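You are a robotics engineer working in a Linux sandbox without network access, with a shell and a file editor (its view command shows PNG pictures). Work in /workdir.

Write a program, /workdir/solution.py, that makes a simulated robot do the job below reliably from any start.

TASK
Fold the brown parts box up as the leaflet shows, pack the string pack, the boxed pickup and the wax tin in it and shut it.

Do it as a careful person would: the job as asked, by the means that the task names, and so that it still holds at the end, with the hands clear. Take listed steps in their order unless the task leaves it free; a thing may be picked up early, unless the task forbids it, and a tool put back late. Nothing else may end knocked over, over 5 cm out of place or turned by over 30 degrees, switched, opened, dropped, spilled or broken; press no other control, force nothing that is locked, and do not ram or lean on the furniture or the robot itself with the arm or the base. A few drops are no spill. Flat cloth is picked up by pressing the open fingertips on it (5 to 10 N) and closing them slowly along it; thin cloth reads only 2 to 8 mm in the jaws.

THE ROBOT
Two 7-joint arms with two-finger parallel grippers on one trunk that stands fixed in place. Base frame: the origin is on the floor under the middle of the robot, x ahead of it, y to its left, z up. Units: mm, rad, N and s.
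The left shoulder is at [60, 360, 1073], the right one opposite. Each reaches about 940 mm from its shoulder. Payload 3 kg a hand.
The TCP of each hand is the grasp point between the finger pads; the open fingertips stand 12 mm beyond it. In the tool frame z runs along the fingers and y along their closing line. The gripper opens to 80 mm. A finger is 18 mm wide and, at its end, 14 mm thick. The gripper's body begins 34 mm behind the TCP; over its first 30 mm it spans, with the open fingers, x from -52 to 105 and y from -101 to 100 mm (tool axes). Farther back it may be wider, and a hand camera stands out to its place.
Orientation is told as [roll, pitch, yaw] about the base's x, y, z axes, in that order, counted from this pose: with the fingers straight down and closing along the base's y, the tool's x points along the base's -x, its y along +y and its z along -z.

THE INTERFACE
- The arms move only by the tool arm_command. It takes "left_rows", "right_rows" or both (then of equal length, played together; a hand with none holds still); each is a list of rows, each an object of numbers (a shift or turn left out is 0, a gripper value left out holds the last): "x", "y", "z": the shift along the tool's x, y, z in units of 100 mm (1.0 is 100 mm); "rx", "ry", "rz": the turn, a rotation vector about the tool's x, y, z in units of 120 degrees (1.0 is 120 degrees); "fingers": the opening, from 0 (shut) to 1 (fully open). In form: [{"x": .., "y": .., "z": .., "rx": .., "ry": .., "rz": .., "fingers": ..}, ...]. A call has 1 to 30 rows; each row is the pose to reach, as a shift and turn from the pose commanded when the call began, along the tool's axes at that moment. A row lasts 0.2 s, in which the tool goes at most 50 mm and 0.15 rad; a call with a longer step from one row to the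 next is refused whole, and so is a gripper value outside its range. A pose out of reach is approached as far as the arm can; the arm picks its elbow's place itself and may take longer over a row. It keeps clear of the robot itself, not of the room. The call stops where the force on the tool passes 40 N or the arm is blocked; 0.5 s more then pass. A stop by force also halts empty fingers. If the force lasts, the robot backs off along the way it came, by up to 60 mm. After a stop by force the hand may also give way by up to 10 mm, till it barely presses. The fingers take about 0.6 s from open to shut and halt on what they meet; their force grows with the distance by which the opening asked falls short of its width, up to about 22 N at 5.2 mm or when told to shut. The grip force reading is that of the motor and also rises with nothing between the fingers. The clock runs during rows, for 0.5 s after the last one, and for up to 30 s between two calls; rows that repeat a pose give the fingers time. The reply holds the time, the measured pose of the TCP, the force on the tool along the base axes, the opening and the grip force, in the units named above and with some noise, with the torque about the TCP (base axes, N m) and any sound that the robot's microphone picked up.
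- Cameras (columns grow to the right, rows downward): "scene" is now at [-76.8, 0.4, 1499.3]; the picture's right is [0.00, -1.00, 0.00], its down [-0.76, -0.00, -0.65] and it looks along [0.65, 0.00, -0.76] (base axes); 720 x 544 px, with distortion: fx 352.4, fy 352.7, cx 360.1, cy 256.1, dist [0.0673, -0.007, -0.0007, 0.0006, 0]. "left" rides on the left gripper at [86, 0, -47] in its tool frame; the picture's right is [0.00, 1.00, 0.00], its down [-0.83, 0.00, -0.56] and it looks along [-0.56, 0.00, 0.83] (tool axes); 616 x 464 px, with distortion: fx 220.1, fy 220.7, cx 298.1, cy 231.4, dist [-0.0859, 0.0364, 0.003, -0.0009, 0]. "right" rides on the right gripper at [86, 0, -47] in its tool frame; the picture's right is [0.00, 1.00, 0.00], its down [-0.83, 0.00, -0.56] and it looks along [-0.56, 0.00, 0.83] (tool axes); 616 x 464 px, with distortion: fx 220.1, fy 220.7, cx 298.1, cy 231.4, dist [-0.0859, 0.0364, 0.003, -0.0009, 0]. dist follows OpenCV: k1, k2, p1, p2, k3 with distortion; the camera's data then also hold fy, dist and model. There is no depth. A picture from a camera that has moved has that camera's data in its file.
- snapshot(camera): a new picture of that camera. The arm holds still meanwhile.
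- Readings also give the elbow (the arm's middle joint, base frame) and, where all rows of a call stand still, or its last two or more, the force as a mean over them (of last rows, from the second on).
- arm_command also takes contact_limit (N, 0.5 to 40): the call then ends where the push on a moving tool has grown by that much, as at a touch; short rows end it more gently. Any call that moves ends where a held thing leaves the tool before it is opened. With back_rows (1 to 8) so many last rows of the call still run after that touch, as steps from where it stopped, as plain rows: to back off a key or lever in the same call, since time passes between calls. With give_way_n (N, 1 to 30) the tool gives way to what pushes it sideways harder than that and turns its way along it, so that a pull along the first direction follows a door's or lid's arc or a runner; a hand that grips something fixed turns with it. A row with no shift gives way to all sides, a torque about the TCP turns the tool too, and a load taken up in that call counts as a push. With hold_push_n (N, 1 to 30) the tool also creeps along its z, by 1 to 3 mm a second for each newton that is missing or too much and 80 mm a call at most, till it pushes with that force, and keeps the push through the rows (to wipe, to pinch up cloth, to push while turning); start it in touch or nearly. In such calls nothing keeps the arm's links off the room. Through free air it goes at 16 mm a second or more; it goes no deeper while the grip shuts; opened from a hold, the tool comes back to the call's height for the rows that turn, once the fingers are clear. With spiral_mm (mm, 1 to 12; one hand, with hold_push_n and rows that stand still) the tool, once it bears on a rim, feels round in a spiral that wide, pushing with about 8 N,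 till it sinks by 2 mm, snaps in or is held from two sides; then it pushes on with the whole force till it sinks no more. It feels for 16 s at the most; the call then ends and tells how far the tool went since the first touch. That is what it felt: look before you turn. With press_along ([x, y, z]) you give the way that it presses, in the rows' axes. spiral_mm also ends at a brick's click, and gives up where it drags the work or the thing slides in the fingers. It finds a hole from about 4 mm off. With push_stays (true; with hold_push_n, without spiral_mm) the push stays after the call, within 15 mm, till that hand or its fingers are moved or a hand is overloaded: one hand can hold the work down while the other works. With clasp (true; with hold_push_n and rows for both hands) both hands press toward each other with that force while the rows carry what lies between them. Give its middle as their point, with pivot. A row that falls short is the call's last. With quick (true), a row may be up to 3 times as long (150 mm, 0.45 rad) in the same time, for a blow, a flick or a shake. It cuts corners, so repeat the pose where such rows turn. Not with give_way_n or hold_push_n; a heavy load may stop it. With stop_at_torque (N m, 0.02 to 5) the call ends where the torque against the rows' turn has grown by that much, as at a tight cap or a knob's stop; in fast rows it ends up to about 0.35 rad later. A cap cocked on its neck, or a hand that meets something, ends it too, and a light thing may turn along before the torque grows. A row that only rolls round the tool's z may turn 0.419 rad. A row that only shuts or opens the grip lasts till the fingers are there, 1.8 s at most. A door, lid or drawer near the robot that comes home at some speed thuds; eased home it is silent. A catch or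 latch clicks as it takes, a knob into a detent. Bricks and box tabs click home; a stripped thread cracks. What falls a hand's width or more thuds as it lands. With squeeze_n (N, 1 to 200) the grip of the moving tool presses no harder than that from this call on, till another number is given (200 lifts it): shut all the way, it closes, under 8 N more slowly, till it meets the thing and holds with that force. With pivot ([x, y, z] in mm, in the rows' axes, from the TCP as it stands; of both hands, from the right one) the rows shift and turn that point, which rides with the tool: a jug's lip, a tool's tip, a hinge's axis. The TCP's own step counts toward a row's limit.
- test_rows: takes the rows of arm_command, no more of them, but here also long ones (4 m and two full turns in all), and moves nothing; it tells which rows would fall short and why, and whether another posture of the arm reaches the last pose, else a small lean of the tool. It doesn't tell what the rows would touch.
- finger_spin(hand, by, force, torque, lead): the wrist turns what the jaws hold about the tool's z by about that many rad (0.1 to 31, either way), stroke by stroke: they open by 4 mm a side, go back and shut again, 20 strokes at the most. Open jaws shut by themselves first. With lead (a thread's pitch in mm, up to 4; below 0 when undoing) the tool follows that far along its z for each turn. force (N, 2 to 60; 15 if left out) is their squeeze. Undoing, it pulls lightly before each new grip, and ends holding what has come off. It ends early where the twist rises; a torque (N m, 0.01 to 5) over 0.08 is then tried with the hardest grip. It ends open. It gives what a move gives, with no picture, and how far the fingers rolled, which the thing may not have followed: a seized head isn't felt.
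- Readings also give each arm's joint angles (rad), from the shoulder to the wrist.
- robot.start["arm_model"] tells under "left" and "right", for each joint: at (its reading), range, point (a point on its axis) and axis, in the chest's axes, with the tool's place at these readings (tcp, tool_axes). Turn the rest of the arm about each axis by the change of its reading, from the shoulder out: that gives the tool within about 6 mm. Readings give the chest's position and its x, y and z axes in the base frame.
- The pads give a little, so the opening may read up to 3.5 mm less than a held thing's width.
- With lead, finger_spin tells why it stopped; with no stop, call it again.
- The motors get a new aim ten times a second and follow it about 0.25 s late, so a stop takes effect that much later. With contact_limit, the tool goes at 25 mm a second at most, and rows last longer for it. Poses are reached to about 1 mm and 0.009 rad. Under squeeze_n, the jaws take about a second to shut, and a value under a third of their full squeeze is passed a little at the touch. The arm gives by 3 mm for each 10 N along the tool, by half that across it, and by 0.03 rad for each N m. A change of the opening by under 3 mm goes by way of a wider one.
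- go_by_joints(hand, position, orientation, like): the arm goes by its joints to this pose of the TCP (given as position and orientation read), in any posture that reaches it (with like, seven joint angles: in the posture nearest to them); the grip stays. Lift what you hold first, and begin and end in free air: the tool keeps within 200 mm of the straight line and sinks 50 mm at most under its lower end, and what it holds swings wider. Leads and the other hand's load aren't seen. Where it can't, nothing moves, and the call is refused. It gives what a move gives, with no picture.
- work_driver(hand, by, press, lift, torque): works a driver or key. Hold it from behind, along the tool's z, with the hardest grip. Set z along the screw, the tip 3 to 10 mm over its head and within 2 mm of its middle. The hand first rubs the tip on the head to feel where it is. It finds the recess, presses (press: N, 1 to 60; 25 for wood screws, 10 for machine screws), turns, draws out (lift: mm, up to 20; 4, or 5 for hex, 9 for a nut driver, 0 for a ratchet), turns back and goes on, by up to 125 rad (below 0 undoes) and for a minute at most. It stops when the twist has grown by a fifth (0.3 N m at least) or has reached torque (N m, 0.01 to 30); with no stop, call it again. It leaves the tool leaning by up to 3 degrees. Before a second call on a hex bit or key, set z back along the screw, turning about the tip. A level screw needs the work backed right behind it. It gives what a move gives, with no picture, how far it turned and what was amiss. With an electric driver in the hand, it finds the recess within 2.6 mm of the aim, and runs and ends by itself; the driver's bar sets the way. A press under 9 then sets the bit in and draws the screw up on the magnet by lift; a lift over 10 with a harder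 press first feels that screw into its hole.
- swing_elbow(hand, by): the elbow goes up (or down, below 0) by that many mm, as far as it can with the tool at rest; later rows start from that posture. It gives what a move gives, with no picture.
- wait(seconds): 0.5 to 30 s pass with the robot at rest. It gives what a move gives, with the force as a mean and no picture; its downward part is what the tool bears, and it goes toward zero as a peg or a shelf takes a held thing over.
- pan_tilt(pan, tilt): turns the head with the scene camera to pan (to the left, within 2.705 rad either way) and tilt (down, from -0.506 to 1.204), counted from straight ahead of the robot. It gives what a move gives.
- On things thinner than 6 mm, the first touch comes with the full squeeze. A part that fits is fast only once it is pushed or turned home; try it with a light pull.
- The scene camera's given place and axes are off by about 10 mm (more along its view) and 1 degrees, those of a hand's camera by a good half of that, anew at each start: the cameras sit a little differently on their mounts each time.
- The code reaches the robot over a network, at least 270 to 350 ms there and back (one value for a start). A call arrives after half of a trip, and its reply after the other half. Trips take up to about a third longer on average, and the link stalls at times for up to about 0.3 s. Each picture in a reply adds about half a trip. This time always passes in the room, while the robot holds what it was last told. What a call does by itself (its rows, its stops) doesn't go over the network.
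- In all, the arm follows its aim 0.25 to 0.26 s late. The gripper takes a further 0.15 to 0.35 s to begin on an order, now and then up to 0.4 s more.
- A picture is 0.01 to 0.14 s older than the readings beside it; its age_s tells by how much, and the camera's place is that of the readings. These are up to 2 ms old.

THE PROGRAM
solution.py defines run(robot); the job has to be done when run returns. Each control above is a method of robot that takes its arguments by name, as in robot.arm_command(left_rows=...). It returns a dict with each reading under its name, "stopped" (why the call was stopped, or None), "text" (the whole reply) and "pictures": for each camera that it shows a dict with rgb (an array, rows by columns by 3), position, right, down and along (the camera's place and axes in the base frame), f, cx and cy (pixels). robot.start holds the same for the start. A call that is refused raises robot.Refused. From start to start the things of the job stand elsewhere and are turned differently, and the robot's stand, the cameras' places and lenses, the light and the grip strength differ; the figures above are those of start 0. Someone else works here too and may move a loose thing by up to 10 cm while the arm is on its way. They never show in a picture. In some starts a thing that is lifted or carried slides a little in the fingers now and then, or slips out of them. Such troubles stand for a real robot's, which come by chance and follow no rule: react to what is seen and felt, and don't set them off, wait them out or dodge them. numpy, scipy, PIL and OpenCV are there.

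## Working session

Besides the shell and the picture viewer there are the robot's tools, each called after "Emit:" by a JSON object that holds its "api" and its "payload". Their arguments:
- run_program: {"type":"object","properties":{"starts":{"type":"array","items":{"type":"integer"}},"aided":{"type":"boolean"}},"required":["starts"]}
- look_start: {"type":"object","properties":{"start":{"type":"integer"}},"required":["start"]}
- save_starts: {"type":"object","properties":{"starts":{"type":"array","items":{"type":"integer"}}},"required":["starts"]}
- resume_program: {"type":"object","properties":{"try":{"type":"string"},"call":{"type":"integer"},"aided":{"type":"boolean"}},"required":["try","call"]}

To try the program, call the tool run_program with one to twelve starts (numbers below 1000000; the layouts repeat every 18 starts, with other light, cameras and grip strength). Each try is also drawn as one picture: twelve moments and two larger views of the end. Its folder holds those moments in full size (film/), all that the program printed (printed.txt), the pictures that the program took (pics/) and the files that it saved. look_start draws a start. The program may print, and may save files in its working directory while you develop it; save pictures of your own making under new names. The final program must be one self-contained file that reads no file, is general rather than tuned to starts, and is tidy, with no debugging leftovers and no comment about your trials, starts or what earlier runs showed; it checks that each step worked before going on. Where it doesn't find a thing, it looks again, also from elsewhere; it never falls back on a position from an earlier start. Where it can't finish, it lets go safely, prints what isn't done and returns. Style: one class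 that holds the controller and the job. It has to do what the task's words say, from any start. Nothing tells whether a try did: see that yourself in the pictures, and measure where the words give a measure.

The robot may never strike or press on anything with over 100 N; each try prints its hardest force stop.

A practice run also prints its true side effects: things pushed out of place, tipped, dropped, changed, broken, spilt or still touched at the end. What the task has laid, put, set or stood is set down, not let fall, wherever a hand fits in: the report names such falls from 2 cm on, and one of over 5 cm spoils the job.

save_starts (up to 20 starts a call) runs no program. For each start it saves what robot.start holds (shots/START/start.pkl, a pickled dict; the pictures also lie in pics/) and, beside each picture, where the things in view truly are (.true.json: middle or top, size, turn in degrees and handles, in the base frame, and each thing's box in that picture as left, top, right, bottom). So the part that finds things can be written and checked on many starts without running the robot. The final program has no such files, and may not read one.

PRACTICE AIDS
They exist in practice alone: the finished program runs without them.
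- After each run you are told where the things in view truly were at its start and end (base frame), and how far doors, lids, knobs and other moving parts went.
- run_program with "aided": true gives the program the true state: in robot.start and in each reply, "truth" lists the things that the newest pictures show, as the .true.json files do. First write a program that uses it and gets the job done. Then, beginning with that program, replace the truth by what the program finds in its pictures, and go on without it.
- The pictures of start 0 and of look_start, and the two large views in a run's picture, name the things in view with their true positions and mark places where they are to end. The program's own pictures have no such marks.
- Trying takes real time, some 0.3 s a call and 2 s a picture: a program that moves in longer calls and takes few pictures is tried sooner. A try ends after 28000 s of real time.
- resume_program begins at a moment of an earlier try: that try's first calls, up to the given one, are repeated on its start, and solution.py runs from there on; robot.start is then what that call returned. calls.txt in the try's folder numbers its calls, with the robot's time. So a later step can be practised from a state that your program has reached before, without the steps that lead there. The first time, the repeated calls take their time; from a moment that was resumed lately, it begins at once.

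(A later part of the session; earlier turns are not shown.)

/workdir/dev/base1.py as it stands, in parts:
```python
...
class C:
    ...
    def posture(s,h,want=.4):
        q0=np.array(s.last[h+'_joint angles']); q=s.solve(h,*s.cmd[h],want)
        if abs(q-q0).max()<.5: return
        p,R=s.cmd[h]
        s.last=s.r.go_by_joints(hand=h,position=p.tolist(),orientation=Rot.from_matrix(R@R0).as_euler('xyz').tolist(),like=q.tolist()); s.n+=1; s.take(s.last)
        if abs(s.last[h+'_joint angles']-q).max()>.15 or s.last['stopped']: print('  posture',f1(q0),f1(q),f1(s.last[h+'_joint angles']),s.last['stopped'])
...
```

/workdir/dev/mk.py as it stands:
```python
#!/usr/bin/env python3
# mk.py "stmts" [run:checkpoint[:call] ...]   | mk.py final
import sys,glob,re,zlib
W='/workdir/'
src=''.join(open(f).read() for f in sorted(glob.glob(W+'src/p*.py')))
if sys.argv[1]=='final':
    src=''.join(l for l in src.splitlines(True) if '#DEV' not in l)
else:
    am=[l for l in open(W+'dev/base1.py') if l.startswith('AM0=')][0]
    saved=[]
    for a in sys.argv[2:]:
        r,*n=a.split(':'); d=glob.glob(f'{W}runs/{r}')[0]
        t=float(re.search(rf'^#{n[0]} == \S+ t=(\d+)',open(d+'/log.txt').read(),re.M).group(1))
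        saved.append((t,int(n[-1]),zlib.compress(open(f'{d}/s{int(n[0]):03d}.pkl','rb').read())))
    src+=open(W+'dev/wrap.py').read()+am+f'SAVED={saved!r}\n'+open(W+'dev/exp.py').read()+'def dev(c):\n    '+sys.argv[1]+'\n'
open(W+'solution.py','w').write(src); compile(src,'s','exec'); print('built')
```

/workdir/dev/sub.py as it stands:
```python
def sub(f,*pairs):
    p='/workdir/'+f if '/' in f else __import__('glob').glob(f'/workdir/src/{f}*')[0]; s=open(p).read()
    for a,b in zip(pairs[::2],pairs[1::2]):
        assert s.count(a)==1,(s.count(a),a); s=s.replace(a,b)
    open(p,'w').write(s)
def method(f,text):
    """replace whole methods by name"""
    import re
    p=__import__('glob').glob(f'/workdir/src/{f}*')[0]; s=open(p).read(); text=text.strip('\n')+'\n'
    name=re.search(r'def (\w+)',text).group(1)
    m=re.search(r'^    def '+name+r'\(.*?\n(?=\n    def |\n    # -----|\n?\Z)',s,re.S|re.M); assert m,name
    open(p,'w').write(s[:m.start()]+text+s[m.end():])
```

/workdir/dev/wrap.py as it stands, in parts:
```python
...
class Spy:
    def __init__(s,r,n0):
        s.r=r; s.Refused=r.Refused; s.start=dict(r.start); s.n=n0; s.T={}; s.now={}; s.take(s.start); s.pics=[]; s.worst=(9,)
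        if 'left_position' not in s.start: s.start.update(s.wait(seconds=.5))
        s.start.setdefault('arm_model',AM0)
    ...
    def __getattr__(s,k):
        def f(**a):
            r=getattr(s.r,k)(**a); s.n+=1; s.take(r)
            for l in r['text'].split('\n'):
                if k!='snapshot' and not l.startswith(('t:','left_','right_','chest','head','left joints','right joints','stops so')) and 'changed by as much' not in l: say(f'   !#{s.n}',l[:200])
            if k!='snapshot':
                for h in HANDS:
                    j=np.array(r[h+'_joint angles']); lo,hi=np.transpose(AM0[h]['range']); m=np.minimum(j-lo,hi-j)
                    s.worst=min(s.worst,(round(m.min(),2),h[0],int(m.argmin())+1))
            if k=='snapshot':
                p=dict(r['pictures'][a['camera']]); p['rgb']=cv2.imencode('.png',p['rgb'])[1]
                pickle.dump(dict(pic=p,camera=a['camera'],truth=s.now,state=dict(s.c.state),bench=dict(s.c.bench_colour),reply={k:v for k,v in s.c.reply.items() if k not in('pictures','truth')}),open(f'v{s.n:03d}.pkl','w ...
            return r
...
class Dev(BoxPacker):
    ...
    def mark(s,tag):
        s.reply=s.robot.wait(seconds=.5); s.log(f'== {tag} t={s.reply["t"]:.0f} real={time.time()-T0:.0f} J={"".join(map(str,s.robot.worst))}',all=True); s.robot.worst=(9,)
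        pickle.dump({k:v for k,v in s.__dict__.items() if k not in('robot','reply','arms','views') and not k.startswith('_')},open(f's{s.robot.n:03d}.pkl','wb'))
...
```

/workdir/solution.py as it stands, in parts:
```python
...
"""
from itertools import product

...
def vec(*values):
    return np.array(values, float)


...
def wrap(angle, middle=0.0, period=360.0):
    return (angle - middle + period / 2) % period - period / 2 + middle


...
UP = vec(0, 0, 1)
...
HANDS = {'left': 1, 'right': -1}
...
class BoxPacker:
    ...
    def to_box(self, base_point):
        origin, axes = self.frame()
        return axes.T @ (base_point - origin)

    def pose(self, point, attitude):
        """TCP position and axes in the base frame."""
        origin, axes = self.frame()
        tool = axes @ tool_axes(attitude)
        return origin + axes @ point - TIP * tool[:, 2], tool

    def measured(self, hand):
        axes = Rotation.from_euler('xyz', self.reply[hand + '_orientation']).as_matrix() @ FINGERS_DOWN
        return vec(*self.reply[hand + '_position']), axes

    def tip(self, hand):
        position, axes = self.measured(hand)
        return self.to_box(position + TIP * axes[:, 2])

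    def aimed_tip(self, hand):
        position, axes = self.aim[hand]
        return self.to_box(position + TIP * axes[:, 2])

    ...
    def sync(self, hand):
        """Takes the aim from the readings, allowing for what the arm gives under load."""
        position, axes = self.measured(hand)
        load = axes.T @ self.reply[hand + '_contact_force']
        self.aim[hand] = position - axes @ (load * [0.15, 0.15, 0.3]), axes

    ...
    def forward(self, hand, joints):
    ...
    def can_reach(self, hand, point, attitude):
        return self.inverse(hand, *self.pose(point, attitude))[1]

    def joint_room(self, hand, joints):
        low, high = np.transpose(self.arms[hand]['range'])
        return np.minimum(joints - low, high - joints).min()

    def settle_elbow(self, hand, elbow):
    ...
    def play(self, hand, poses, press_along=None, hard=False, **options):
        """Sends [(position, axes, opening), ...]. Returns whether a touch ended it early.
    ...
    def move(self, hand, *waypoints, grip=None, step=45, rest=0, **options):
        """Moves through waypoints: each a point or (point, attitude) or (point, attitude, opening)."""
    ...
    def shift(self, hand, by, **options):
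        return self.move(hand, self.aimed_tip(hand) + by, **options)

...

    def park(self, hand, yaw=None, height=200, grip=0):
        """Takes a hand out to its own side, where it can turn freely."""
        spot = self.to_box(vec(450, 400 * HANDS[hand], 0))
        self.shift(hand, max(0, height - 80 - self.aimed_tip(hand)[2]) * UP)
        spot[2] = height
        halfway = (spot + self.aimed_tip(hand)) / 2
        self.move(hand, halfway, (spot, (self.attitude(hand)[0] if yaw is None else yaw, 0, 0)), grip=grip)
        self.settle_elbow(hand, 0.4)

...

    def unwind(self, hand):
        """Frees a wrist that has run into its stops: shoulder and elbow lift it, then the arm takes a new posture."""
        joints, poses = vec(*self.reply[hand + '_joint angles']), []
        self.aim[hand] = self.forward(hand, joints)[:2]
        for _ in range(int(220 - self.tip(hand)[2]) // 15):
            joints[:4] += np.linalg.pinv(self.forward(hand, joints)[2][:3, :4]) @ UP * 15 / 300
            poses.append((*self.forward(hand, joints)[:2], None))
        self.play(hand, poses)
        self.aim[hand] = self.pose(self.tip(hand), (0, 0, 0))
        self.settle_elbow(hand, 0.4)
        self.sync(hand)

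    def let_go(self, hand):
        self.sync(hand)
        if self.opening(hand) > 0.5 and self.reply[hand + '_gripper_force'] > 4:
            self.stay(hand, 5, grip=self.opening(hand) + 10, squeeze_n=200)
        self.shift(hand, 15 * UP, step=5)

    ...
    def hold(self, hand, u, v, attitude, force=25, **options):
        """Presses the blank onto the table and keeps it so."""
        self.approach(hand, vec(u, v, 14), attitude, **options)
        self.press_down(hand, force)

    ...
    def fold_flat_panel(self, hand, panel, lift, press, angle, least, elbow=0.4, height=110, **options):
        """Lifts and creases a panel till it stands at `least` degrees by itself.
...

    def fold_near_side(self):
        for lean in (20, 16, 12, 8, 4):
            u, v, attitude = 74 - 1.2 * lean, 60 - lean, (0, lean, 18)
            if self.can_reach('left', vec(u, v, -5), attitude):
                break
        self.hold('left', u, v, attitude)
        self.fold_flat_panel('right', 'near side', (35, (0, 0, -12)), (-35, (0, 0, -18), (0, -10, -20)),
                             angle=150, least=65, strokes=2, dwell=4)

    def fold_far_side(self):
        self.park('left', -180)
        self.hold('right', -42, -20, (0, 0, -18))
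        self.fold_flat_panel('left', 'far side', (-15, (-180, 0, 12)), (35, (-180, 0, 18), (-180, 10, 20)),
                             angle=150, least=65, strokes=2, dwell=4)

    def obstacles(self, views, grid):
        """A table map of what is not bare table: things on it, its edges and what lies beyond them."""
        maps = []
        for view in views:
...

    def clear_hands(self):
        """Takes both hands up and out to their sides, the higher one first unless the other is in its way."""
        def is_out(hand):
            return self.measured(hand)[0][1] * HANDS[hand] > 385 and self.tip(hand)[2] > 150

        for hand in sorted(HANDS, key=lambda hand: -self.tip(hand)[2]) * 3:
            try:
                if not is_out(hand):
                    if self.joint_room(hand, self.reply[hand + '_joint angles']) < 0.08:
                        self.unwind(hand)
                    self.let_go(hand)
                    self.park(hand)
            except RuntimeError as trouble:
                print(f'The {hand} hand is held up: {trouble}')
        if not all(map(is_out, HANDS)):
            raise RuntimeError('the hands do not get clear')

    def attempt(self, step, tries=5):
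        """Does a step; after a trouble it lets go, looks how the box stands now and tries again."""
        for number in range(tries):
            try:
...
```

```bash
cd /workdir; cp -r src dev/src062; cp solution.py dev/fallback_062.py; cat > /tmp/e.py <<'E'
from sub import *
method('p3','''
    def fold_near_side(self):
        """The arm with more room folds, since a wrist close to its own shoulder may flip over; the other holds."""
        def room(hand):
            position, axes = self.pose(vec(-100, 0, 0), (0, 0, 20 * HANDS[hand]))
            return np.linalg.norm((position - 250 * axes[:, 2] - self.arms[hand]['point'][0])[:2])

        holder, folder = sorted(HANDS, key=room)
        out = HANDS[holder]
        for lean in (20, 16, 12, 8, 4):
            u, v, attitude = 74 - 1.2 * lean, (60 - lean) * out, (0, lean, 18 * out)
            if self.can_reach(holder, vec(u + 10, v, -10), attitude):
                break
        self.hold(holder, u, v, attitude)
        self.fold_flat_panel(folder, 'near side', (35 * out, (0, 0, -12 * out)),
                             (-35 * out, (0, 0, -18 * out), (0, -10, -20 * out)),
                             angle=150, least=65, strokes=2, dwell=4)
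''')
method('p1','''
    def unwind(self, hand):
        """Frees an arm that has run into its stops: shoulder and elbow lift the hand, then it takes a new posture."""
        joints, poses = vec(*self.reply[hand + '_joint angles']), []
        self.aim[hand] = self.forward(hand, joints)[:2]
        for _ in range(int(230 - self.tip(hand)[2]) // 10):
            change = np.linalg.pinv(self.forward(hand, joints)[2][:3, :4]) @ UP * 10 / 300
            joints[:4] += change * min(1, 0.12 / np.abs(change).sum())
            poses.append((*self.forward(hand, joints)[:2], None))
        with suppress(RuntimeError):
            self.play(hand, poses)
        if self.tip(hand)[2] > 130:
            self.aim[hand] = self.pose(self.parking_spot(hand), (0, 0, 0))
            self.settle_elbow(hand, 0.4)
        self.sync(hand)
''')
method('p1','''
    def park(self, hand, yaw=None, grip=0):
        """Takes a hand out to its own side, where it can turn freely."""
        spot = self.parking_spot(hand)
        self.shift(hand, max(0, 120 - self.aimed_tip(hand)[2]) * UP)
        halfway = (spot + self.aimed_tip(hand)) / 2
        self.move(hand, halfway, (spot, (self.attitude(hand)[0] if yaw is None else yaw, 0, 0)), grip=grip)
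        self.settle_elbow(hand, 0.4)
''')
sub('p1','''    def park(self''','''    def parking_spot(self, hand):
        return self.to_box(vec(450, 400 * HANDS[hand], self.state['table'] + 200))

    def park(self''')
sub('p0','from itertools import product','from contextlib import suppress\nfrom itertools import combinations, product')
method('p9','''
    def clear_hands(self):
        """Takes both hands up and out to their sides, the higher one first unless the other is in its way."""
        def is_out(hand):
            return self.measured(hand)[0][1] * HANDS[hand] > 385 and self.tip(hand)[2] > 150

        held_up = set()
        for hand in sorted(HANDS, key=lambda hand: -self.tip(hand)[2]) * 3:
            try:
                if not is_out(hand):
                    if hand in held_up or self.joint_room(hand, self.reply[hand + '_joint angles']) < 0.08:
                        self.unwind(hand)
                    self.let_go(hand)
                    self.park(hand)
            except (RuntimeError, self.robot.Refused) as trouble:
                held_up.add(hand)
                print(f'The {hand} hand is held up: {trouble}')
        if not all(map(is_out, HANDS)):
            raise RuntimeError('the hands do not get clear')
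''')
sub('dev/wrap.py',"                    s.worst=min(","                    s.jj.setdefault(h,[]).append(j)\n                    s.worst=min(",
 "s.pics=[]; s.worst=(9,)","s.pics=[]; s.worst=(9,); s.jj={}",
 """map(str,s.robot.worst))}',all=True); s.robot.worst=(9,)""","""map(str,s.robot.worst))} '+' '.join(f'{h[0]}5:{max(np.array(j)[:,4],key=abs):.1f}/{np.array(j)[:,5].min():.2f}' for h,j in s.robot.jj.items()),all=True); s.robot.worst=(9,); s.robot.jj={}""")
E
dev/py /tmp/e.py; grep -n 'park(' src/*.py | grep -E 'height|, [-0-9]+, [0-9]' ; dev/mk.py "go(c,None,'square_up')"
```

```text
built
```

Emit:
{"api": "run_program", "payload": {"starts": [1001,3,4,6,7,10], "aided": true}}

```text
start 1001: the program ran to its end; ended at 199 s after 103 calls; force stops 0; side effects: none; picture: runs/063_start1001/film.png
truly, at the start (base frame, mm): brown parts box middle [457.0, -107.0, 741.0], turned -11.0 degrees; string pack middle [637.0, 174.0, 748.0], turned 104.0 degrees; brown parts box inside top [458.0, -106.0, 743.0], turned -11.0 degrees; boxed pickup middle [709.0, -37.0, 750.0], turned 154.0 degrees; wax tin middle [678.0, -210.0, 749.0], turned -90.0 degrees; brown parts box right front ear middle [542.0, -224.0, 741.0], turned to -0.0 degrees (shut 90.0, open 0.0); brown parts box lid flap middle [511.0, 161.0, 741.0], turned to 0.0 degrees (shut 90.0, open 0.0); brown parts box lid middle [494.0, 76.0, 741.0], turned to -0.0 degrees (shut 90.0, open 0.0); brown parts box right side middle [561.0, -128.0, 741.0], turned to -0.0 degrees (shut 90.0, open 0.0); brown parts box left lid wing middle [401.0, 98.0, 741.0], turned to 0.0 degrees (shut 90.0, open 0.0); brown parts box right lid wing middle [588.0, 60.0, 741.0], turned to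 0.0 degrees (shut 90.0, open 0.0); brown parts box inner wall middle [428.0, -256.0, 741.0], turned to -0.0 degrees (shut 90.0, open 0.0); brown parts box wall top middle [433.0, -229.0, 741.0], turned to -0.0 degrees (shut 90.0, open 0.0); brown parts box front wall middle [438.0, -202.0, 741.0], turned to -0.0 degrees (shut 90.0, open 0.0); brown parts box back wall middle [476.0, -13.0, 741.0], turned to -0.0 degrees (shut 90.0, open 0.0); brown parts box left back ear middle [372.0, 7.0, 741.0], turned to 0.0 degrees (shut 90.0, open 0.0)
truly, at the end (base frame, mm): brown parts box middle [448.0, 22.0, 742.0], turned 8.0 degrees; string pack middle [637.0, 174.0, 748.0], turned 104.0 degrees; brown parts box inside top [448.0, 23.0, 743.0], turned 8.0 degrees; boxed pickup middle [709.0, -37.0, 750.0], turned 154.0 degrees; wax tin middle [678.0, -210.0, 749.0], turned -90.0 degrees; brown parts box lid flap middle [409.0, 292.0, 741.0], turned to 0.0 degrees (shut 90.0, open 0.0); brown parts box right lid wing middle [515.0, 224.0, 742.0], turned to 0.1 degrees (shut 90.0, open 0.0); brown parts box lid middle [421.0, 207.0, 742.0], turned to 0.0 degrees (shut 90.0, open 0.0); brown parts box left lid wing middle [326.0, 196.0, 742.0], turned to 0.1 degrees (shut 90.0, open 0.0); brown parts box inner wall middle [470.0, -129.0, 742.0], turned to -0.0 degrees (shut 90.0, open 0.0); brown parts box right back ear middle [539.0, 131.0, 742.0], turned to 0.3 degrees (shut 90.0, open 0.0); pin block middle [718.0, 515.0, 749.0], turned -90.0 degrees; brown parts box back wall middle [434.0, 117.0, 742.0], turned to -0.0 degrees (shut 90.0, open 0.0); brown parts box wall top middle [466.0, -101.0, 742.0], turned to -0.0 degrees (shut 90.0, open 0.0); brown parts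 box left back ear middle [348.0, 104.0, 765.0], turned to -0.7 degrees (shut 90.0, open 0.0); brown parts box left front ear middle [376.0, -87.0, 765.0], turned to -0.7 degrees (shut 90.0, open 0.0)
truly, parts that move: brown parts box right front ear turns from 90 (shut) to 0 (open) degrees: -0 at the start, -0 to 0.1 on the way, 0.1 at the end; brown parts box lid flap turns from 90 (shut) to 0 (open) degrees: 0 at the start, 0 to 0 on the way, 0 at the end; brown parts box lid turns from 90 (shut) to 0 (open) degrees: -0 at the start, -0 to -0 on the way, 0 at the end; brown parts box right side turns from 90 (shut) to 0 (open) degrees: -0 at the start, -0 to 1 on the way, 0.8 at the end; brown parts box left lid wing turns from 90 (shut) to 0 (open) degrees: 0 at the start, 0 to 0.1 on the way, 0.1 at the end; brown parts box right lid wing turns from 90 (shut) to 0 (open) degrees: 0 at the start, 0 to 0.1 on the way, 0.1 at the end; brown parts box inner wall turns from 90 (shut) to 0 (open) degrees: -0 at the start, -0 to -0 on the way, -0 at the end; brown parts box wall top turns from 90 (shut) to 0 (open) degrees: -0 at the start, -0 to -0 on the way, -0 at the end

start 3: the program ran to its end; ended at 196 s after 101 calls; force stops 0; side effects: none; picture: runs/063_start3/film.png
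truly, at the start (base frame, mm): brown parts box middle [488.0, -1.0, 741.0], turned -3.0 degrees; string pack middle [741.0, 136.0, 748.0], turned 98.0 degrees; brown parts box inside top [488.0, 1.0, 743.0], turned -3.0 degrees; boxed pickup middle [748.0, 3.0, 750.0], turned 65.0 degrees; wax tin middle [707.0, -123.0, 749.0], turned -172.0 degrees; brown parts box right lid wing middle [592.0, 185.0, 741.0], turned to 0.0 degrees (shut 90.0, open 0.0); brown parts box lid flap middle [500.0, 273.0, 741.0], turned to 0.0 degrees (shut 90.0, open 0.0); brown parts box lid middle [496.0, 186.0, 741.0], turned to -0.0 degrees (shut 90.0, open 0.0); brown parts box right back ear middle [598.0, 90.0, 741.0], turned to 0.0 degrees (shut 90.0, open 0.0); brown parts box inner wall middle [481.0, -152.0, 741.0], turned to 0.0 degrees (shut 90.0, open 0.0); brown parts box wall top middle [482.0, -125.0, 741.0], turned to -0.0 degrees (shut 90.0, open 0.0); brown parts box back wall middle [492.0, 95.0, 741.0], turned to -0.0 degrees (shut 90.0, open 0.0); brown parts box front wall middle [483.0, -97.0, 741.0], turned to -0.0 degrees (shut 90.0, open 0.0); brown parts box right front ear middle [589.0, -103.0, 741.0], turned to -0.0 degrees (shut 90.0, open 0.0); brown parts box left lid wing middle [401.0, 194.0, 741.0], turned to 0.0 degrees (shut 90.0, open 0.0); pin block middle [768.0, 465.0, 749.0], turned -90.0 degrees
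truly, at the end (base frame, mm): brown parts box middle [518.0, 24.0, 741.0], turned 4.0 degrees; string pack middle [741.0, 136.0, 748.0], turned 98.0 degrees; brown parts box inside top [518.0, 25.0, 743.0], turned 4.0 degrees; boxed pickup middle [748.0, 3.0, 750.0], turned 65.0 degrees; wax tin middle [707.0, -123.0, 749.0], turned -172.0 degrees; brown parts box lid flap middle [498.0, 297.0, 741.0], turned to -0.0 degrees (shut 90.0, open 0.0); brown parts box lid middle [505.0, 210.0, 741.0], turned to -0.0 degrees (shut 90.0, open 0.0); brown parts box left lid wing middle [409.0, 206.0, 742.0], turned to 0.1 degrees (shut 90.0, open 0.0); brown parts box right lid wing middle [600.0, 220.0, 742.0], turned to 0.2 degrees (shut 90.0, open 0.0); brown parts box left back ear middle [425.0, 113.0, 765.0], turned to -0.6 degrees (shut 90.0, open 0.0); brown parts box inner wall middle [529.0, -128.0, 742.0], turned to -0.0 degrees (shut 90.0, open 0.0); brown parts box back wall middle [511.0, 120.0, 741.0], turned to 0.0 degrees (shut 90.0, open 0.0); brown parts box left front ear middle [439.0, -80.0, 765.0], turned to -0.6 degrees (shut 90.0, open 0.0); brown parts box wall top middle [527.0, -100.0, 742.0], turned to -0.0 degrees (shut 90.0, open 0.0); pin block middle [768.0, 465.0, 749.0], turned -90.0 degrees; brown parts box right back ear middle [617.0, 127.0, 742.0], turned to 0.1 degrees (shut 90.0, open 0.0)
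truly, parts that move: brown parts box right lid wing turns from 90 (shut) to 0 (open) degrees: 0 at the start, 0 to 0.2 on the way, 0.2 at the end; brown parts box lid flap turns from 90 (shut) to 0 (open) degrees: 0 at the start, 0 to 0 on the way, -0 at the end; brown parts box lid turns from 90 (shut) to 0 (open) degrees: -0 at the start, -0 to -0 on the way, -0 at the end; brown parts box right back ear turns from 90 (shut) to 0 (open) degrees: 0 at the start, 0 to 0.1 on the way, 0.1 at the end; brown parts box inner wall turns from 90 (shut) to 0 (open) degrees: 0 at the start, 0 to 0 on the way, -0 at the end; brown parts box wall top turns from 90 (shut) to 0 (open) degrees: -0 at the start, -0 to -0 on the way, -0 at the end; brown parts box back wall turns from 90 (shut) to 0 (open) degrees: -0 at the start, -0 to -0 on the way, 0 at the end; brown parts box front wall turns from 90 (shut) to 0 (open) degrees: -0 at the start, -0 to 0.2 on the way, 0 at the end

start 4: the program ran to its end; ended at 194 s after 104 calls; force stops 0; side effects: none; picture: runs/063_start4/film.png
truly, at the start (base frame, mm): brown parts box middle [473.0, -51.0, 741.0], turned -14.0 degrees; string pack middle [712.0, 135.0, 748.0], turned 108.0 degrees; brown parts box inside top [473.0, -50.0, 743.0], turned -14.0 degrees; boxed pickup middle [727.0, -18.0, 750.0], turned -118.0 degrees; wax tin middle [648.0, -260.0, 749.0], turned -150.0 degrees; brown parts box inner wall middle [436.0, -199.0, 741.0], turned to 0.0 degrees (shut 90.0, open 0.0); brown parts box right front ear middle [552.0, -172.0, 741.0], turned to -0.0 degrees (shut 90.0, open 0.0); brown parts box wall top middle [443.0, -172.0, 741.0], turned to -0.0 degrees (shut 90.0, open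 0.0); brown parts box front wall middle [449.0, -145.0, 741.0], turned to -0.0 degrees (shut 90.0, open 0.0); brown parts box lid flap middle [539.0, 214.0, 741.0], turned to 0.0 degrees (shut 90.0, open 0.0); brown parts box right side middle [576.0, -77.0, 741.0], turned to -0.0 degrees (shut 90.0, open 0.0); brown parts box right lid wing middle [612.0, 110.0, 741.0], turned to 0.0 degrees (shut 90.0, open 0.0); brown parts box left front ear middle [346.0, -120.0, 741.0], turned to -0.0 degrees (shut 90.0, open 0.0); locating pin middle [746.0, 465.0, 762.0], turned 90.0 degrees; brown parts box lid middle [518.0, 130.0, 741.0], turned to -0.0 degrees (shut 90.0, open 0.0); locating pin middle [790.0, 465.0, 762.0], turned 90.0 degrees
truly, at the end (base frame, mm): brown parts box middle [503.0, 23.0, 742.0], turned 4.0 degrees; string pack middle [712.0, 135.0, 748.0], turned 108.0 degrees; brown parts box inside top [503.0, 24.0, 743.0], turned 4.0 degrees; boxed pickup middle [727.0, -18.0, 750.0], turned -118.0 degrees; wax tin middle [648.0, -260.0, 749.0], turned -150.0 degrees; brown parts box lid flap middle [484.0, 296.0, 741.0], turned to -0.0 degrees (shut 90.0, open 0.0); brown parts box lid middle [490.0, 209.0, 741.0], turned to 0.1 degrees (shut 90.0, open 0.0); brown parts box left lid wing middle [395.0, 206.0, 742.0], turned to 0.2 degrees (shut 90.0, open 0.0); brown parts box right lid wing middle [585.0, 219.0, 742.0], turned to 0.1 degrees (shut 90.0, open 0.0); brown parts box left back ear middle [409.0, 112.0, 765.0], turned to -1.1 degrees (shut 90.0, open 0.0); brown parts box inner wall middle [514.0, -129.0, 742.0], turned to -0.0 degrees (shut 90.0, open 0.0); brown parts box back wall middle [497.0, 119.0, 742.0], turned to -0.1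 degrees (shut 90.0, open 0.0); brown parts box wall top middle [512.0, -101.0, 742.0], turned to -0.0 degrees (shut 90.0, open 0.0); brown parts box left front ear middle [423.0, -81.0, 765.0], turned to -1.1 degrees (shut 90.0, open 0.0); brown parts box right back ear middle [602.0, 125.0, 742.0], turned to 0.3 degrees (shut 90.0, open 0.0); pin block middle [768.0, 465.0, 749.0], turned -90.0 degrees
truly, parts that move: brown parts box inner wall turns from 90 (shut) to 0 (open) degrees: 0 at the start, 0 to 0 on the way, -0 at the end; brown parts box right front ear turns from 90 (shut) to 0 (open) degrees: -0 at the start, -0 to 0.1 on the way, 0.1 at the end; brown parts box wall top turns from 90 (shut) to 0 (open) degrees: -0 at the start, -0 to -0 on the way, -0 at the end; brown parts box front wall turns from 90 (shut) to 0 (open) degrees: -0 at the start, -0 to 0.1 on the way, 0.1 at the end; brown parts box lid flap turns from 90 (shut) to 0 (open) degrees: 0 at the start, 0 to 0 on the way, -0 at the end; brown parts box right side turns from 90 (shut) to 0 (open) degrees: -0 at the start, -0 to 0.6 on the way, 0.5 at the end; brown parts box right lid wing turns from 90 (shut) to 0 (open) degrees: 0 at the start, 0 to 0.1 on the way, 0.1 at the end; brown parts box left front ear turns from 90 (shut) to 0 (open) degrees: -0 at the start, -4.6 to -0 on the way, -1.1 at the end

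start 6: the program ran to its end; ended at 191 s after 101 calls; force stops 0; side effects: none; picture: runs/063_start6/film.png
truly, at the start (base frame, mm): brown parts box middle [476.0, -234.0, 741.0], turned 1.0 degrees; string pack middle [661.0, 96.0, 748.0], turned -91.0 degrees; brown parts box inside top [476.0, -232.0, 743.0], turned 1.0 degrees; boxed pickup middle [728.0, -88.0, 750.0], turned -92.0 degrees; wax tin middle [722.0, -277.0, 749.0], turned 73.0 degrees; brown parts box lid flap middle [471.0, 40.0, 741.0], turned to 0.0 degrees (shut 90.0, open 0.0); brown parts box front wall middle [477.0, -330.0, 741.0], turned to -0.0 degrees (shut 90.0, open 0.0); brown parts box wall top middle [478.0, -358.0, 741.0], turned to -0.0 degrees (shut 90.0, open 0.0); brown parts box inner wall middle [478.0, -385.0, 741.0], turned to -0.0 degrees (shut 90.0, open 0.0); brown parts box left front ear middle [371.0, -333.0, 741.0], turned to -0.0 degrees (shut 90.0, open 0.0); brown parts box lid middle [473.0, -46.0, 741.0], turned to -0.0 degrees (shut 90.0, open 0.0); brown parts box right front ear middle [583.0, -329.0, 741.0], turned to -0.0 degrees (shut 90.0, open 0.0); brown parts box right lid wing middle [568.0, -42.0, 741.0], turned to 0.0 degrees (shut 90.0, open 0.0); brown parts box left lid wing middle [377.0, -45.0, 741.0], turned to 0.0 degrees (shut 90.0, open 0.0); brown parts box left side middle [370.0, -235.0, 741.0], turned to -0.0 degrees (shut 90.0, open 0.0); brown parts box right side middle [582.0, -232.0, 741.0], turned to -0.0 degrees (shut 90.0, open 0.0)
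truly, at the end (base frame, mm): brown parts box middle [461.0, 23.0, 742.0], turned 4.0 degrees; string pack middle [661.0, 96.0, 748.0], turned -91.0 degrees; brown parts box inside top [461.0, 25.0, 743.0], turned 4.0 degrees; boxed pickup middle [728.0, -88.0, 750.0], turned -92.0 degrees; wax tin middle [722.0, -277.0, 749.0], turned 73.0 degrees; brown parts box lid flap middle [443.0, 296.0, 741.0], turned to -0.0 degrees (shut 90.0, open 0.0); brown parts box lid middle [448.0, 210.0, 741.0], turned to 0.0 degrees (shut 90.0, open 0.0); brown parts box right lid wing middle [544.0, 220.0, 742.0], turned to 0.1 degrees (shut 90.0, open 0.0); brown parts box left lid wing middle [353.0, 207.0, 742.0], turned to 0.1 degrees (shut 90.0, open 0.0); pin block middle [718.0, 415.0, 749.0], turned -90.0 degrees; brown parts box inner wall middle [471.0, -128.0, 742.0], turned to -0.0 degrees (shut 90.0, open 0.0); brown parts box back wall middle [454.0, 119.0, 742.0], turned to -0.0 degrees (shut 90.0, open 0.0); brown parts box left back ear middle [368.0, 113.0, 765.0], turned to -0.8 degrees (shut 90.0, open 0.0); brown parts box right back ear middle [560.0, 126.0, 742.0], turned to 0.4 degrees (shut 90.0, open 0.0); brown parts box wall top middle [469.0, -101.0, 742.0], turned to -0.0 degrees (shut 90.0, open 0.0); brown parts box left front ear middle [380.0, -80.0, 765.0], turned to -0.8 degrees (shut 90.0, open 0.0)
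truly, parts that move: brown parts box lid flap turns from 90 (shut) to 0 (open) degrees: 0 at the start, 0 to 0 on the way, -0 at the end; brown parts box front wall turns from 90 (shut) to 0 (open) degrees: -0 at the start, -0 to 0.1 on the way, 0 at the end; brown parts box wall top turns from 90 (shut) to 0 (open) degrees: -0 at the start, -0 to -0 on the way, -0 at the end; brown parts box inner wall turns from 90 (shut) to 0 (open) degrees: -0 at the start, -0 to -0 on the way, -0 at the end; brown parts box left front ear turns from 90 (shut) to 0 (open) degrees: -0 at the start, -9.4 to -0 on the way, -0.8 at the end; brown parts box lid turns from 90 (shut) to 0 (open) degrees: -0 at the start, -0 to -0 on the way, 0 at the end; brown parts box right front ear turns from 90 (shut) to 0 (open) degrees: -0 at the start, -0 to 0.1 on the way, 0.1 at the end; brown parts box right lid wing turns from 90 (shut) to 0 (open) degrees: 0 at the start, 0 to 0.1 on the way, 0.1 at the end

start 7: the program ran to its end; ended at 188 s after 100 calls; force stops 0; side effects: none; picture: runs/063_start7/film.png
truly, at the start (base frame, mm): brown parts box middle [432.0, 134.0, 741.0], turned 16.0 degrees; string pack middle [568.0, -157.0, 748.0], turned -14.0 degrees; brown parts box inside top [432.0, 136.0, 743.0], turned 16.0 degrees; boxed pickup middle [619.0, 281.0, 750.0], turned 109.0 degrees; wax tin middle [601.0, -40.0, 749.0], turned -105.0 degrees; brown parts box right lid wing middle [472.0, 344.0, 741.0], turned to 0.0 degrees (shut 90.0, open 0.0); brown parts box right back ear middle [508.0, 255.0, 741.0], turned to 0.0 degrees (shut 90.0, open 0.0); brown parts box lid middle [381.0, 314.0, 741.0], turned to 0.0 degrees (shut 90.0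, open 0.0); brown parts box lid flap middle [357.0, 398.0, 741.0], turned to 0.0 degrees (shut 90.0, open 0.0); brown parts box back wall middle [406.0, 227.0, 741.0], turned to -0.0 degrees (shut 90.0, open 0.0); brown parts box right side middle [534.0, 163.0, 741.0], turned to -0.0 degrees (shut 90.0, open 0.0); brown parts box inner wall middle [474.0, -11.0, 741.0], turned to 0.0 degrees (shut 90.0, open 0.0); pin block middle [718.0, 565.0, 749.0], turned -90.0 degrees; locating pin middle [740.0, 565.0, 762.0], turned 90.0 degrees; brown parts box wall top middle [466.0, 15.0, 741.0], turned to -0.0 degrees (shut 90.0, open 0.0); brown parts box right front ear middle [561.0, 70.0, 741.0], turned to -0.0 degrees (shut 90.0, open 0.0)
truly, at the end (base frame, mm): brown parts box middle [422.0, 25.0, 741.0], turned 0.0 degrees; string pack middle [568.0, -157.0, 748.0], turned -14.0 degrees; brown parts box inside top [422.0, 26.0, 743.0], turned 0.0 degrees; boxed pickup middle [619.0, 281.0, 750.0], turned 109.0 degrees; wax tin middle [601.0, -40.0, 749.0], turned -105.0 degrees; brown parts box lid flap middle [422.0, 298.0, 742.0], turned to 0.0 degrees (shut 90.0, open 0.0); brown parts box lid middle [422.0, 212.0, 742.0], turned to -0.0 degrees (shut 90.0, open 0.0); brown parts box right lid wing middle [517.0, 215.0, 742.0], turned to 0.1 degrees (shut 90.0, open 0.0); brown parts box left lid wing middle [326.0, 215.0, 742.0], turned to 0.0 degrees (shut 90.0, open 0.0); brown parts box inner wall middle [421.0, -127.0, 742.0], turned to -0.0 degrees (shut 90.0, open 0.0); brown parts box back wall middle [422.0, 121.0, 742.0], turned to 0.0 degrees (shut 90.0, open 0.0); brown parts box left back ear middle [335.0, 120.0, 765.0], turned to -0.8 degrees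 (shut 90.0, open 0.0); brown parts box right back ear middle [528.0, 120.0, 742.0], turned to 0.1 degrees (shut 90.0, open 0.0); brown parts box wall top middle [421.0, -99.0, 742.0], turned to 0.0 degrees (shut 90.0, open 0.0); pin block middle [718.0, 565.0, 749.0], turned -90.0 degrees; brown parts box front wall middle [422.0, -72.0, 742.0], turned to 0.1 degrees (shut 90.0, open 0.0)
truly, parts that move: brown parts box right lid wing turns from 90 (shut) to 0 (open) degrees: 0 at the start, 0 to 0.1 on the way, 0.1 at the end; brown parts box right back ear turns from 90 (shut) to 0 (open) degrees: 0 at the start, 0 to 0.1 on the way, 0.1 at the end; brown parts box lid turns from 90 (shut) to 0 (open) degrees: 0 at the start, -0.1 to 0 on the way, -0 at the end; brown parts box lid flap turns from 90 (shut) to 0 (open) degrees: 0 at the start, 0 to 0 on the way, 0 at the end; brown parts box back wall turns from 90 (shut) to 0 (open) degrees: -0 at the start, -0 to 0.1 on the way, 0 at the end; brown parts box right side turns from 90 (shut) to 0 (open) degrees: -0 at the start, -0 to 0.4 on the way, 0.4 at the end; brown parts box inner wall turns from 90 (shut) to 0 (open) degrees: 0 at the start, 0 to 0 on the way, -0 at the end; brown parts box wall top turns from 90 (shut) to 0 (open) degrees: -0 at the start, -0 to -0 on the way, 0 at the end

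start 10: the program ran to its end; ended at 188 s after 100 calls; force stops 0; side effects: none; picture: runs/063_start10/film.png
truly, at the start (base frame, mm): brown parts box middle [611.0, -101.0, 741.0], turned -13.0 degrees; string pack middle [829.0, 139.0, 748.0], turned 106.0 degrees; brown parts box inside top [612.0, -99.0, 743.0], turned -13.0 degrees; boxed pickup middle [834.0, 6.0, 750.0], turned 26.0 degrees; wax tin middle [800.0, -181.0, 749.0], turned 155.0 degrees; brown parts box inner wall middle [578.0, -249.0, 741.0], turned to 0.0 degrees (shut 90.0, open 0.0); brown parts box wall top middle [584.0, -222.0, 741.0], turned to -0.0 degrees (shut 90.0, open 0.0); brown parts box front wall middle [590.0, -195.0, 741.0], turned to -0.0 degrees (shut 90.0, open 0.0); brown parts box left front ear middle [487.0, -173.0, 741.0], turned to -0.0 degrees (shut 90.0, open 0.0); brown parts box left lid wing middle [560.0, 106.0, 741.0], turned to 0.0 degrees (shut 90.0, open 0.0); brown parts box lid flap middle [671.0, 166.0, 741.0], turned to 0.0 degrees (shut 90.0, open 0.0); brown parts box left side middle [508.0, -78.0, 741.0], turned to -0.0 degrees (shut 90.0, open 0.0); brown parts box right front ear middle [694.0, -219.0, 741.0], turned to -0.0 degrees (shut 90.0, open 0.0); brown parts box lid middle [652.0, 82.0, 741.0], turned to 0.0 degrees (shut 90.0, open 0.0); brown parts box left back ear middle [529.0, 16.0, 741.0], turned to 0.0 degrees (shut 90.0, open 0.0); brown parts box right side middle [715.0, -124.0, 741.0], turned to -0.0 degrees (shut 90.0, open 0.0)
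truly, at the end (base frame, mm): brown parts box middle [601.0, 31.0, 742.0], turned 4.0 degrees; string pack middle [829.0, 139.0, 748.0], turned 106.0 degrees; brown parts box inside top [600.0, 33.0, 743.0], turned 4.0 degrees; boxed pickup middle [834.0, 6.0, 750.0], turned 26.0 degrees; wax tin middle [800.0, -181.0, 749.0], turned 155.0 degrees; brown parts box lid flap middle [581.0, 304.0, 742.0], turned to 0.0 degrees (shut 90.0, open 0.0); brown parts box left lid wing middle [492.0, 214.0, 742.0], turned to 0.2 degrees (shut 90.0, open 0.0); brown parts box lid middle [587.0, 218.0, 742.0], turned to -0.0 degrees (shut 90.0, open 0.0); brown parts box left back ear middle [507.0, 120.0, 765.0], turned to -1.0 degrees (shut 90.0, open 0.0); brown parts box right lid wing middle [682.0, 228.0, 742.0], turned to 0.1 degrees (shut 90.0, open 0.0); brown parts box back wall middle [594.0, 127.0, 742.0], turned to 0.0 degrees (shut 90.0, open 0.0); brown parts box left front ear middle [520.0, -72.0, 765.0], turned to -1.0 degrees (shut 90.0, open 0.0); brown parts box inner wall middle [611.0, -120.0, 742.0], turned to -0.0 degrees (shut 90.0, open 0.0); brown parts box wall top middle [609.0, -93.0, 742.0], turned to 0.0 degrees (shut 90.0, open 0.0); brown parts box right back ear middle [700.0, 134.0, 742.0], turned to 0.2 degrees (shut 90.0, open 0.0); brown parts box left side middle [514.0, 25.0, 766.0], turned to 76.9 degrees (shut 90.0, open 0.0)
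truly, parts that move: brown parts box inner wall turns from 90 (shut) to 0 (open) degrees: 0 at the start, 0 to 0 on the way, -0 at the end; brown parts box wall top turns from 90 (shut) to 0 (open) degrees: -0 at the start, -0 to -0 on the way, 0 at the end; brown parts box front wall turns from 90 (shut) to 0 (open) degrees: -0 at the start, -0 to 0.1 on the way, -0 at the end; brown parts box left front ear turns from 90 (shut) to 0 (open) degrees: -0 at the start, -6.6 to 0.1 on the way, -1 at the end; brown parts box left lid wing turns from 90 (shut) to 0 (open) degrees: 0 at the start, 0 to 0.3 on the way, 0.2 at the end; brown parts box lid flap turns from 90 (shut) to 0 (open) degrees: 0 at the start, 0 to 0 on the way, 0 at the end; brown parts box left side turns from 90 (shut) to 0 (open) degrees: -0 at the start, -0 to 137.9 on the way, 76.9 at the end; brown parts box right front ear turns from 90 (shut) to 0 (open) degrees: -0 at the start, -0 to 0.1 on the way, 0.1 at the end
```

```bash
cd /workdir; for d in runs/063*; do echo $d $(grep -m1 ' push ' $d/log.txt | cut -c1-12) $(grep -E '== fold_near' $d/log.txt | cut -c1-120); grep -E 'TROUBLE|!#' $d/log.txt | cut -c1-150; done
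```

```text
runs/063_start10 #56 push L[- #79 == fold_near_side t=153 real=106 J=0.32l4 l5:0.3/0.15 r5:0.3/0.70 box[-1.4 0.8]y-0.4 Ns=77 Fs=0 NFe=-1 FFe=0 NBe=-1
runs/063_start1001 #59 push L[- #82 == fold_near_side t=164 real=105 J=0.31r4 l5:-0.3/-0.13 r5:0.4/0.54 box[-1.6 -0.4]y0.4 Ns=78 Fs=1 NFe=-1 FFe=0 F=0 T
runs/063_start3 #57 push L[- #80 == fold_near_side t=159 real=103 J=0.32l4 l5:0.6/-0.23 r5:0.2/0.66 box[-3.1 -0.4]y-0.4 Ns=78 NFe=-1 NBe=-1 F=0 T=-0
runs/063_start4 #60 push L[- #83 == fold_near_side t=158 real=105 J=0.32l4 l5:0.6/-0.14 r5:0.4/0.50 box[-0.4 0.2]y-0.7 Ns=77 Fs=1 NFe=-1 FFe=0 NBe=-1
runs/063_start6 #55 push L[- #79 == fold_near_side t=152 real=102 J=0.32l4 l5:-0.7/0.09 r5:0.2/0.71 box[-2.4 1.3]y0.3 Ns=77 Fs=1 NFe=-1 FFe=0 NBe=-1
runs/063_start7 #56 push R[- #79 == fold_near_side t=150 real=100 J=0.32l4 l5:0.6/0.46 r5:0.3/-0.12 box[-1.3 0.6]y0.1 Ns=77 Fs=0 FFe=-0 NBe=-1 FBe=0
```

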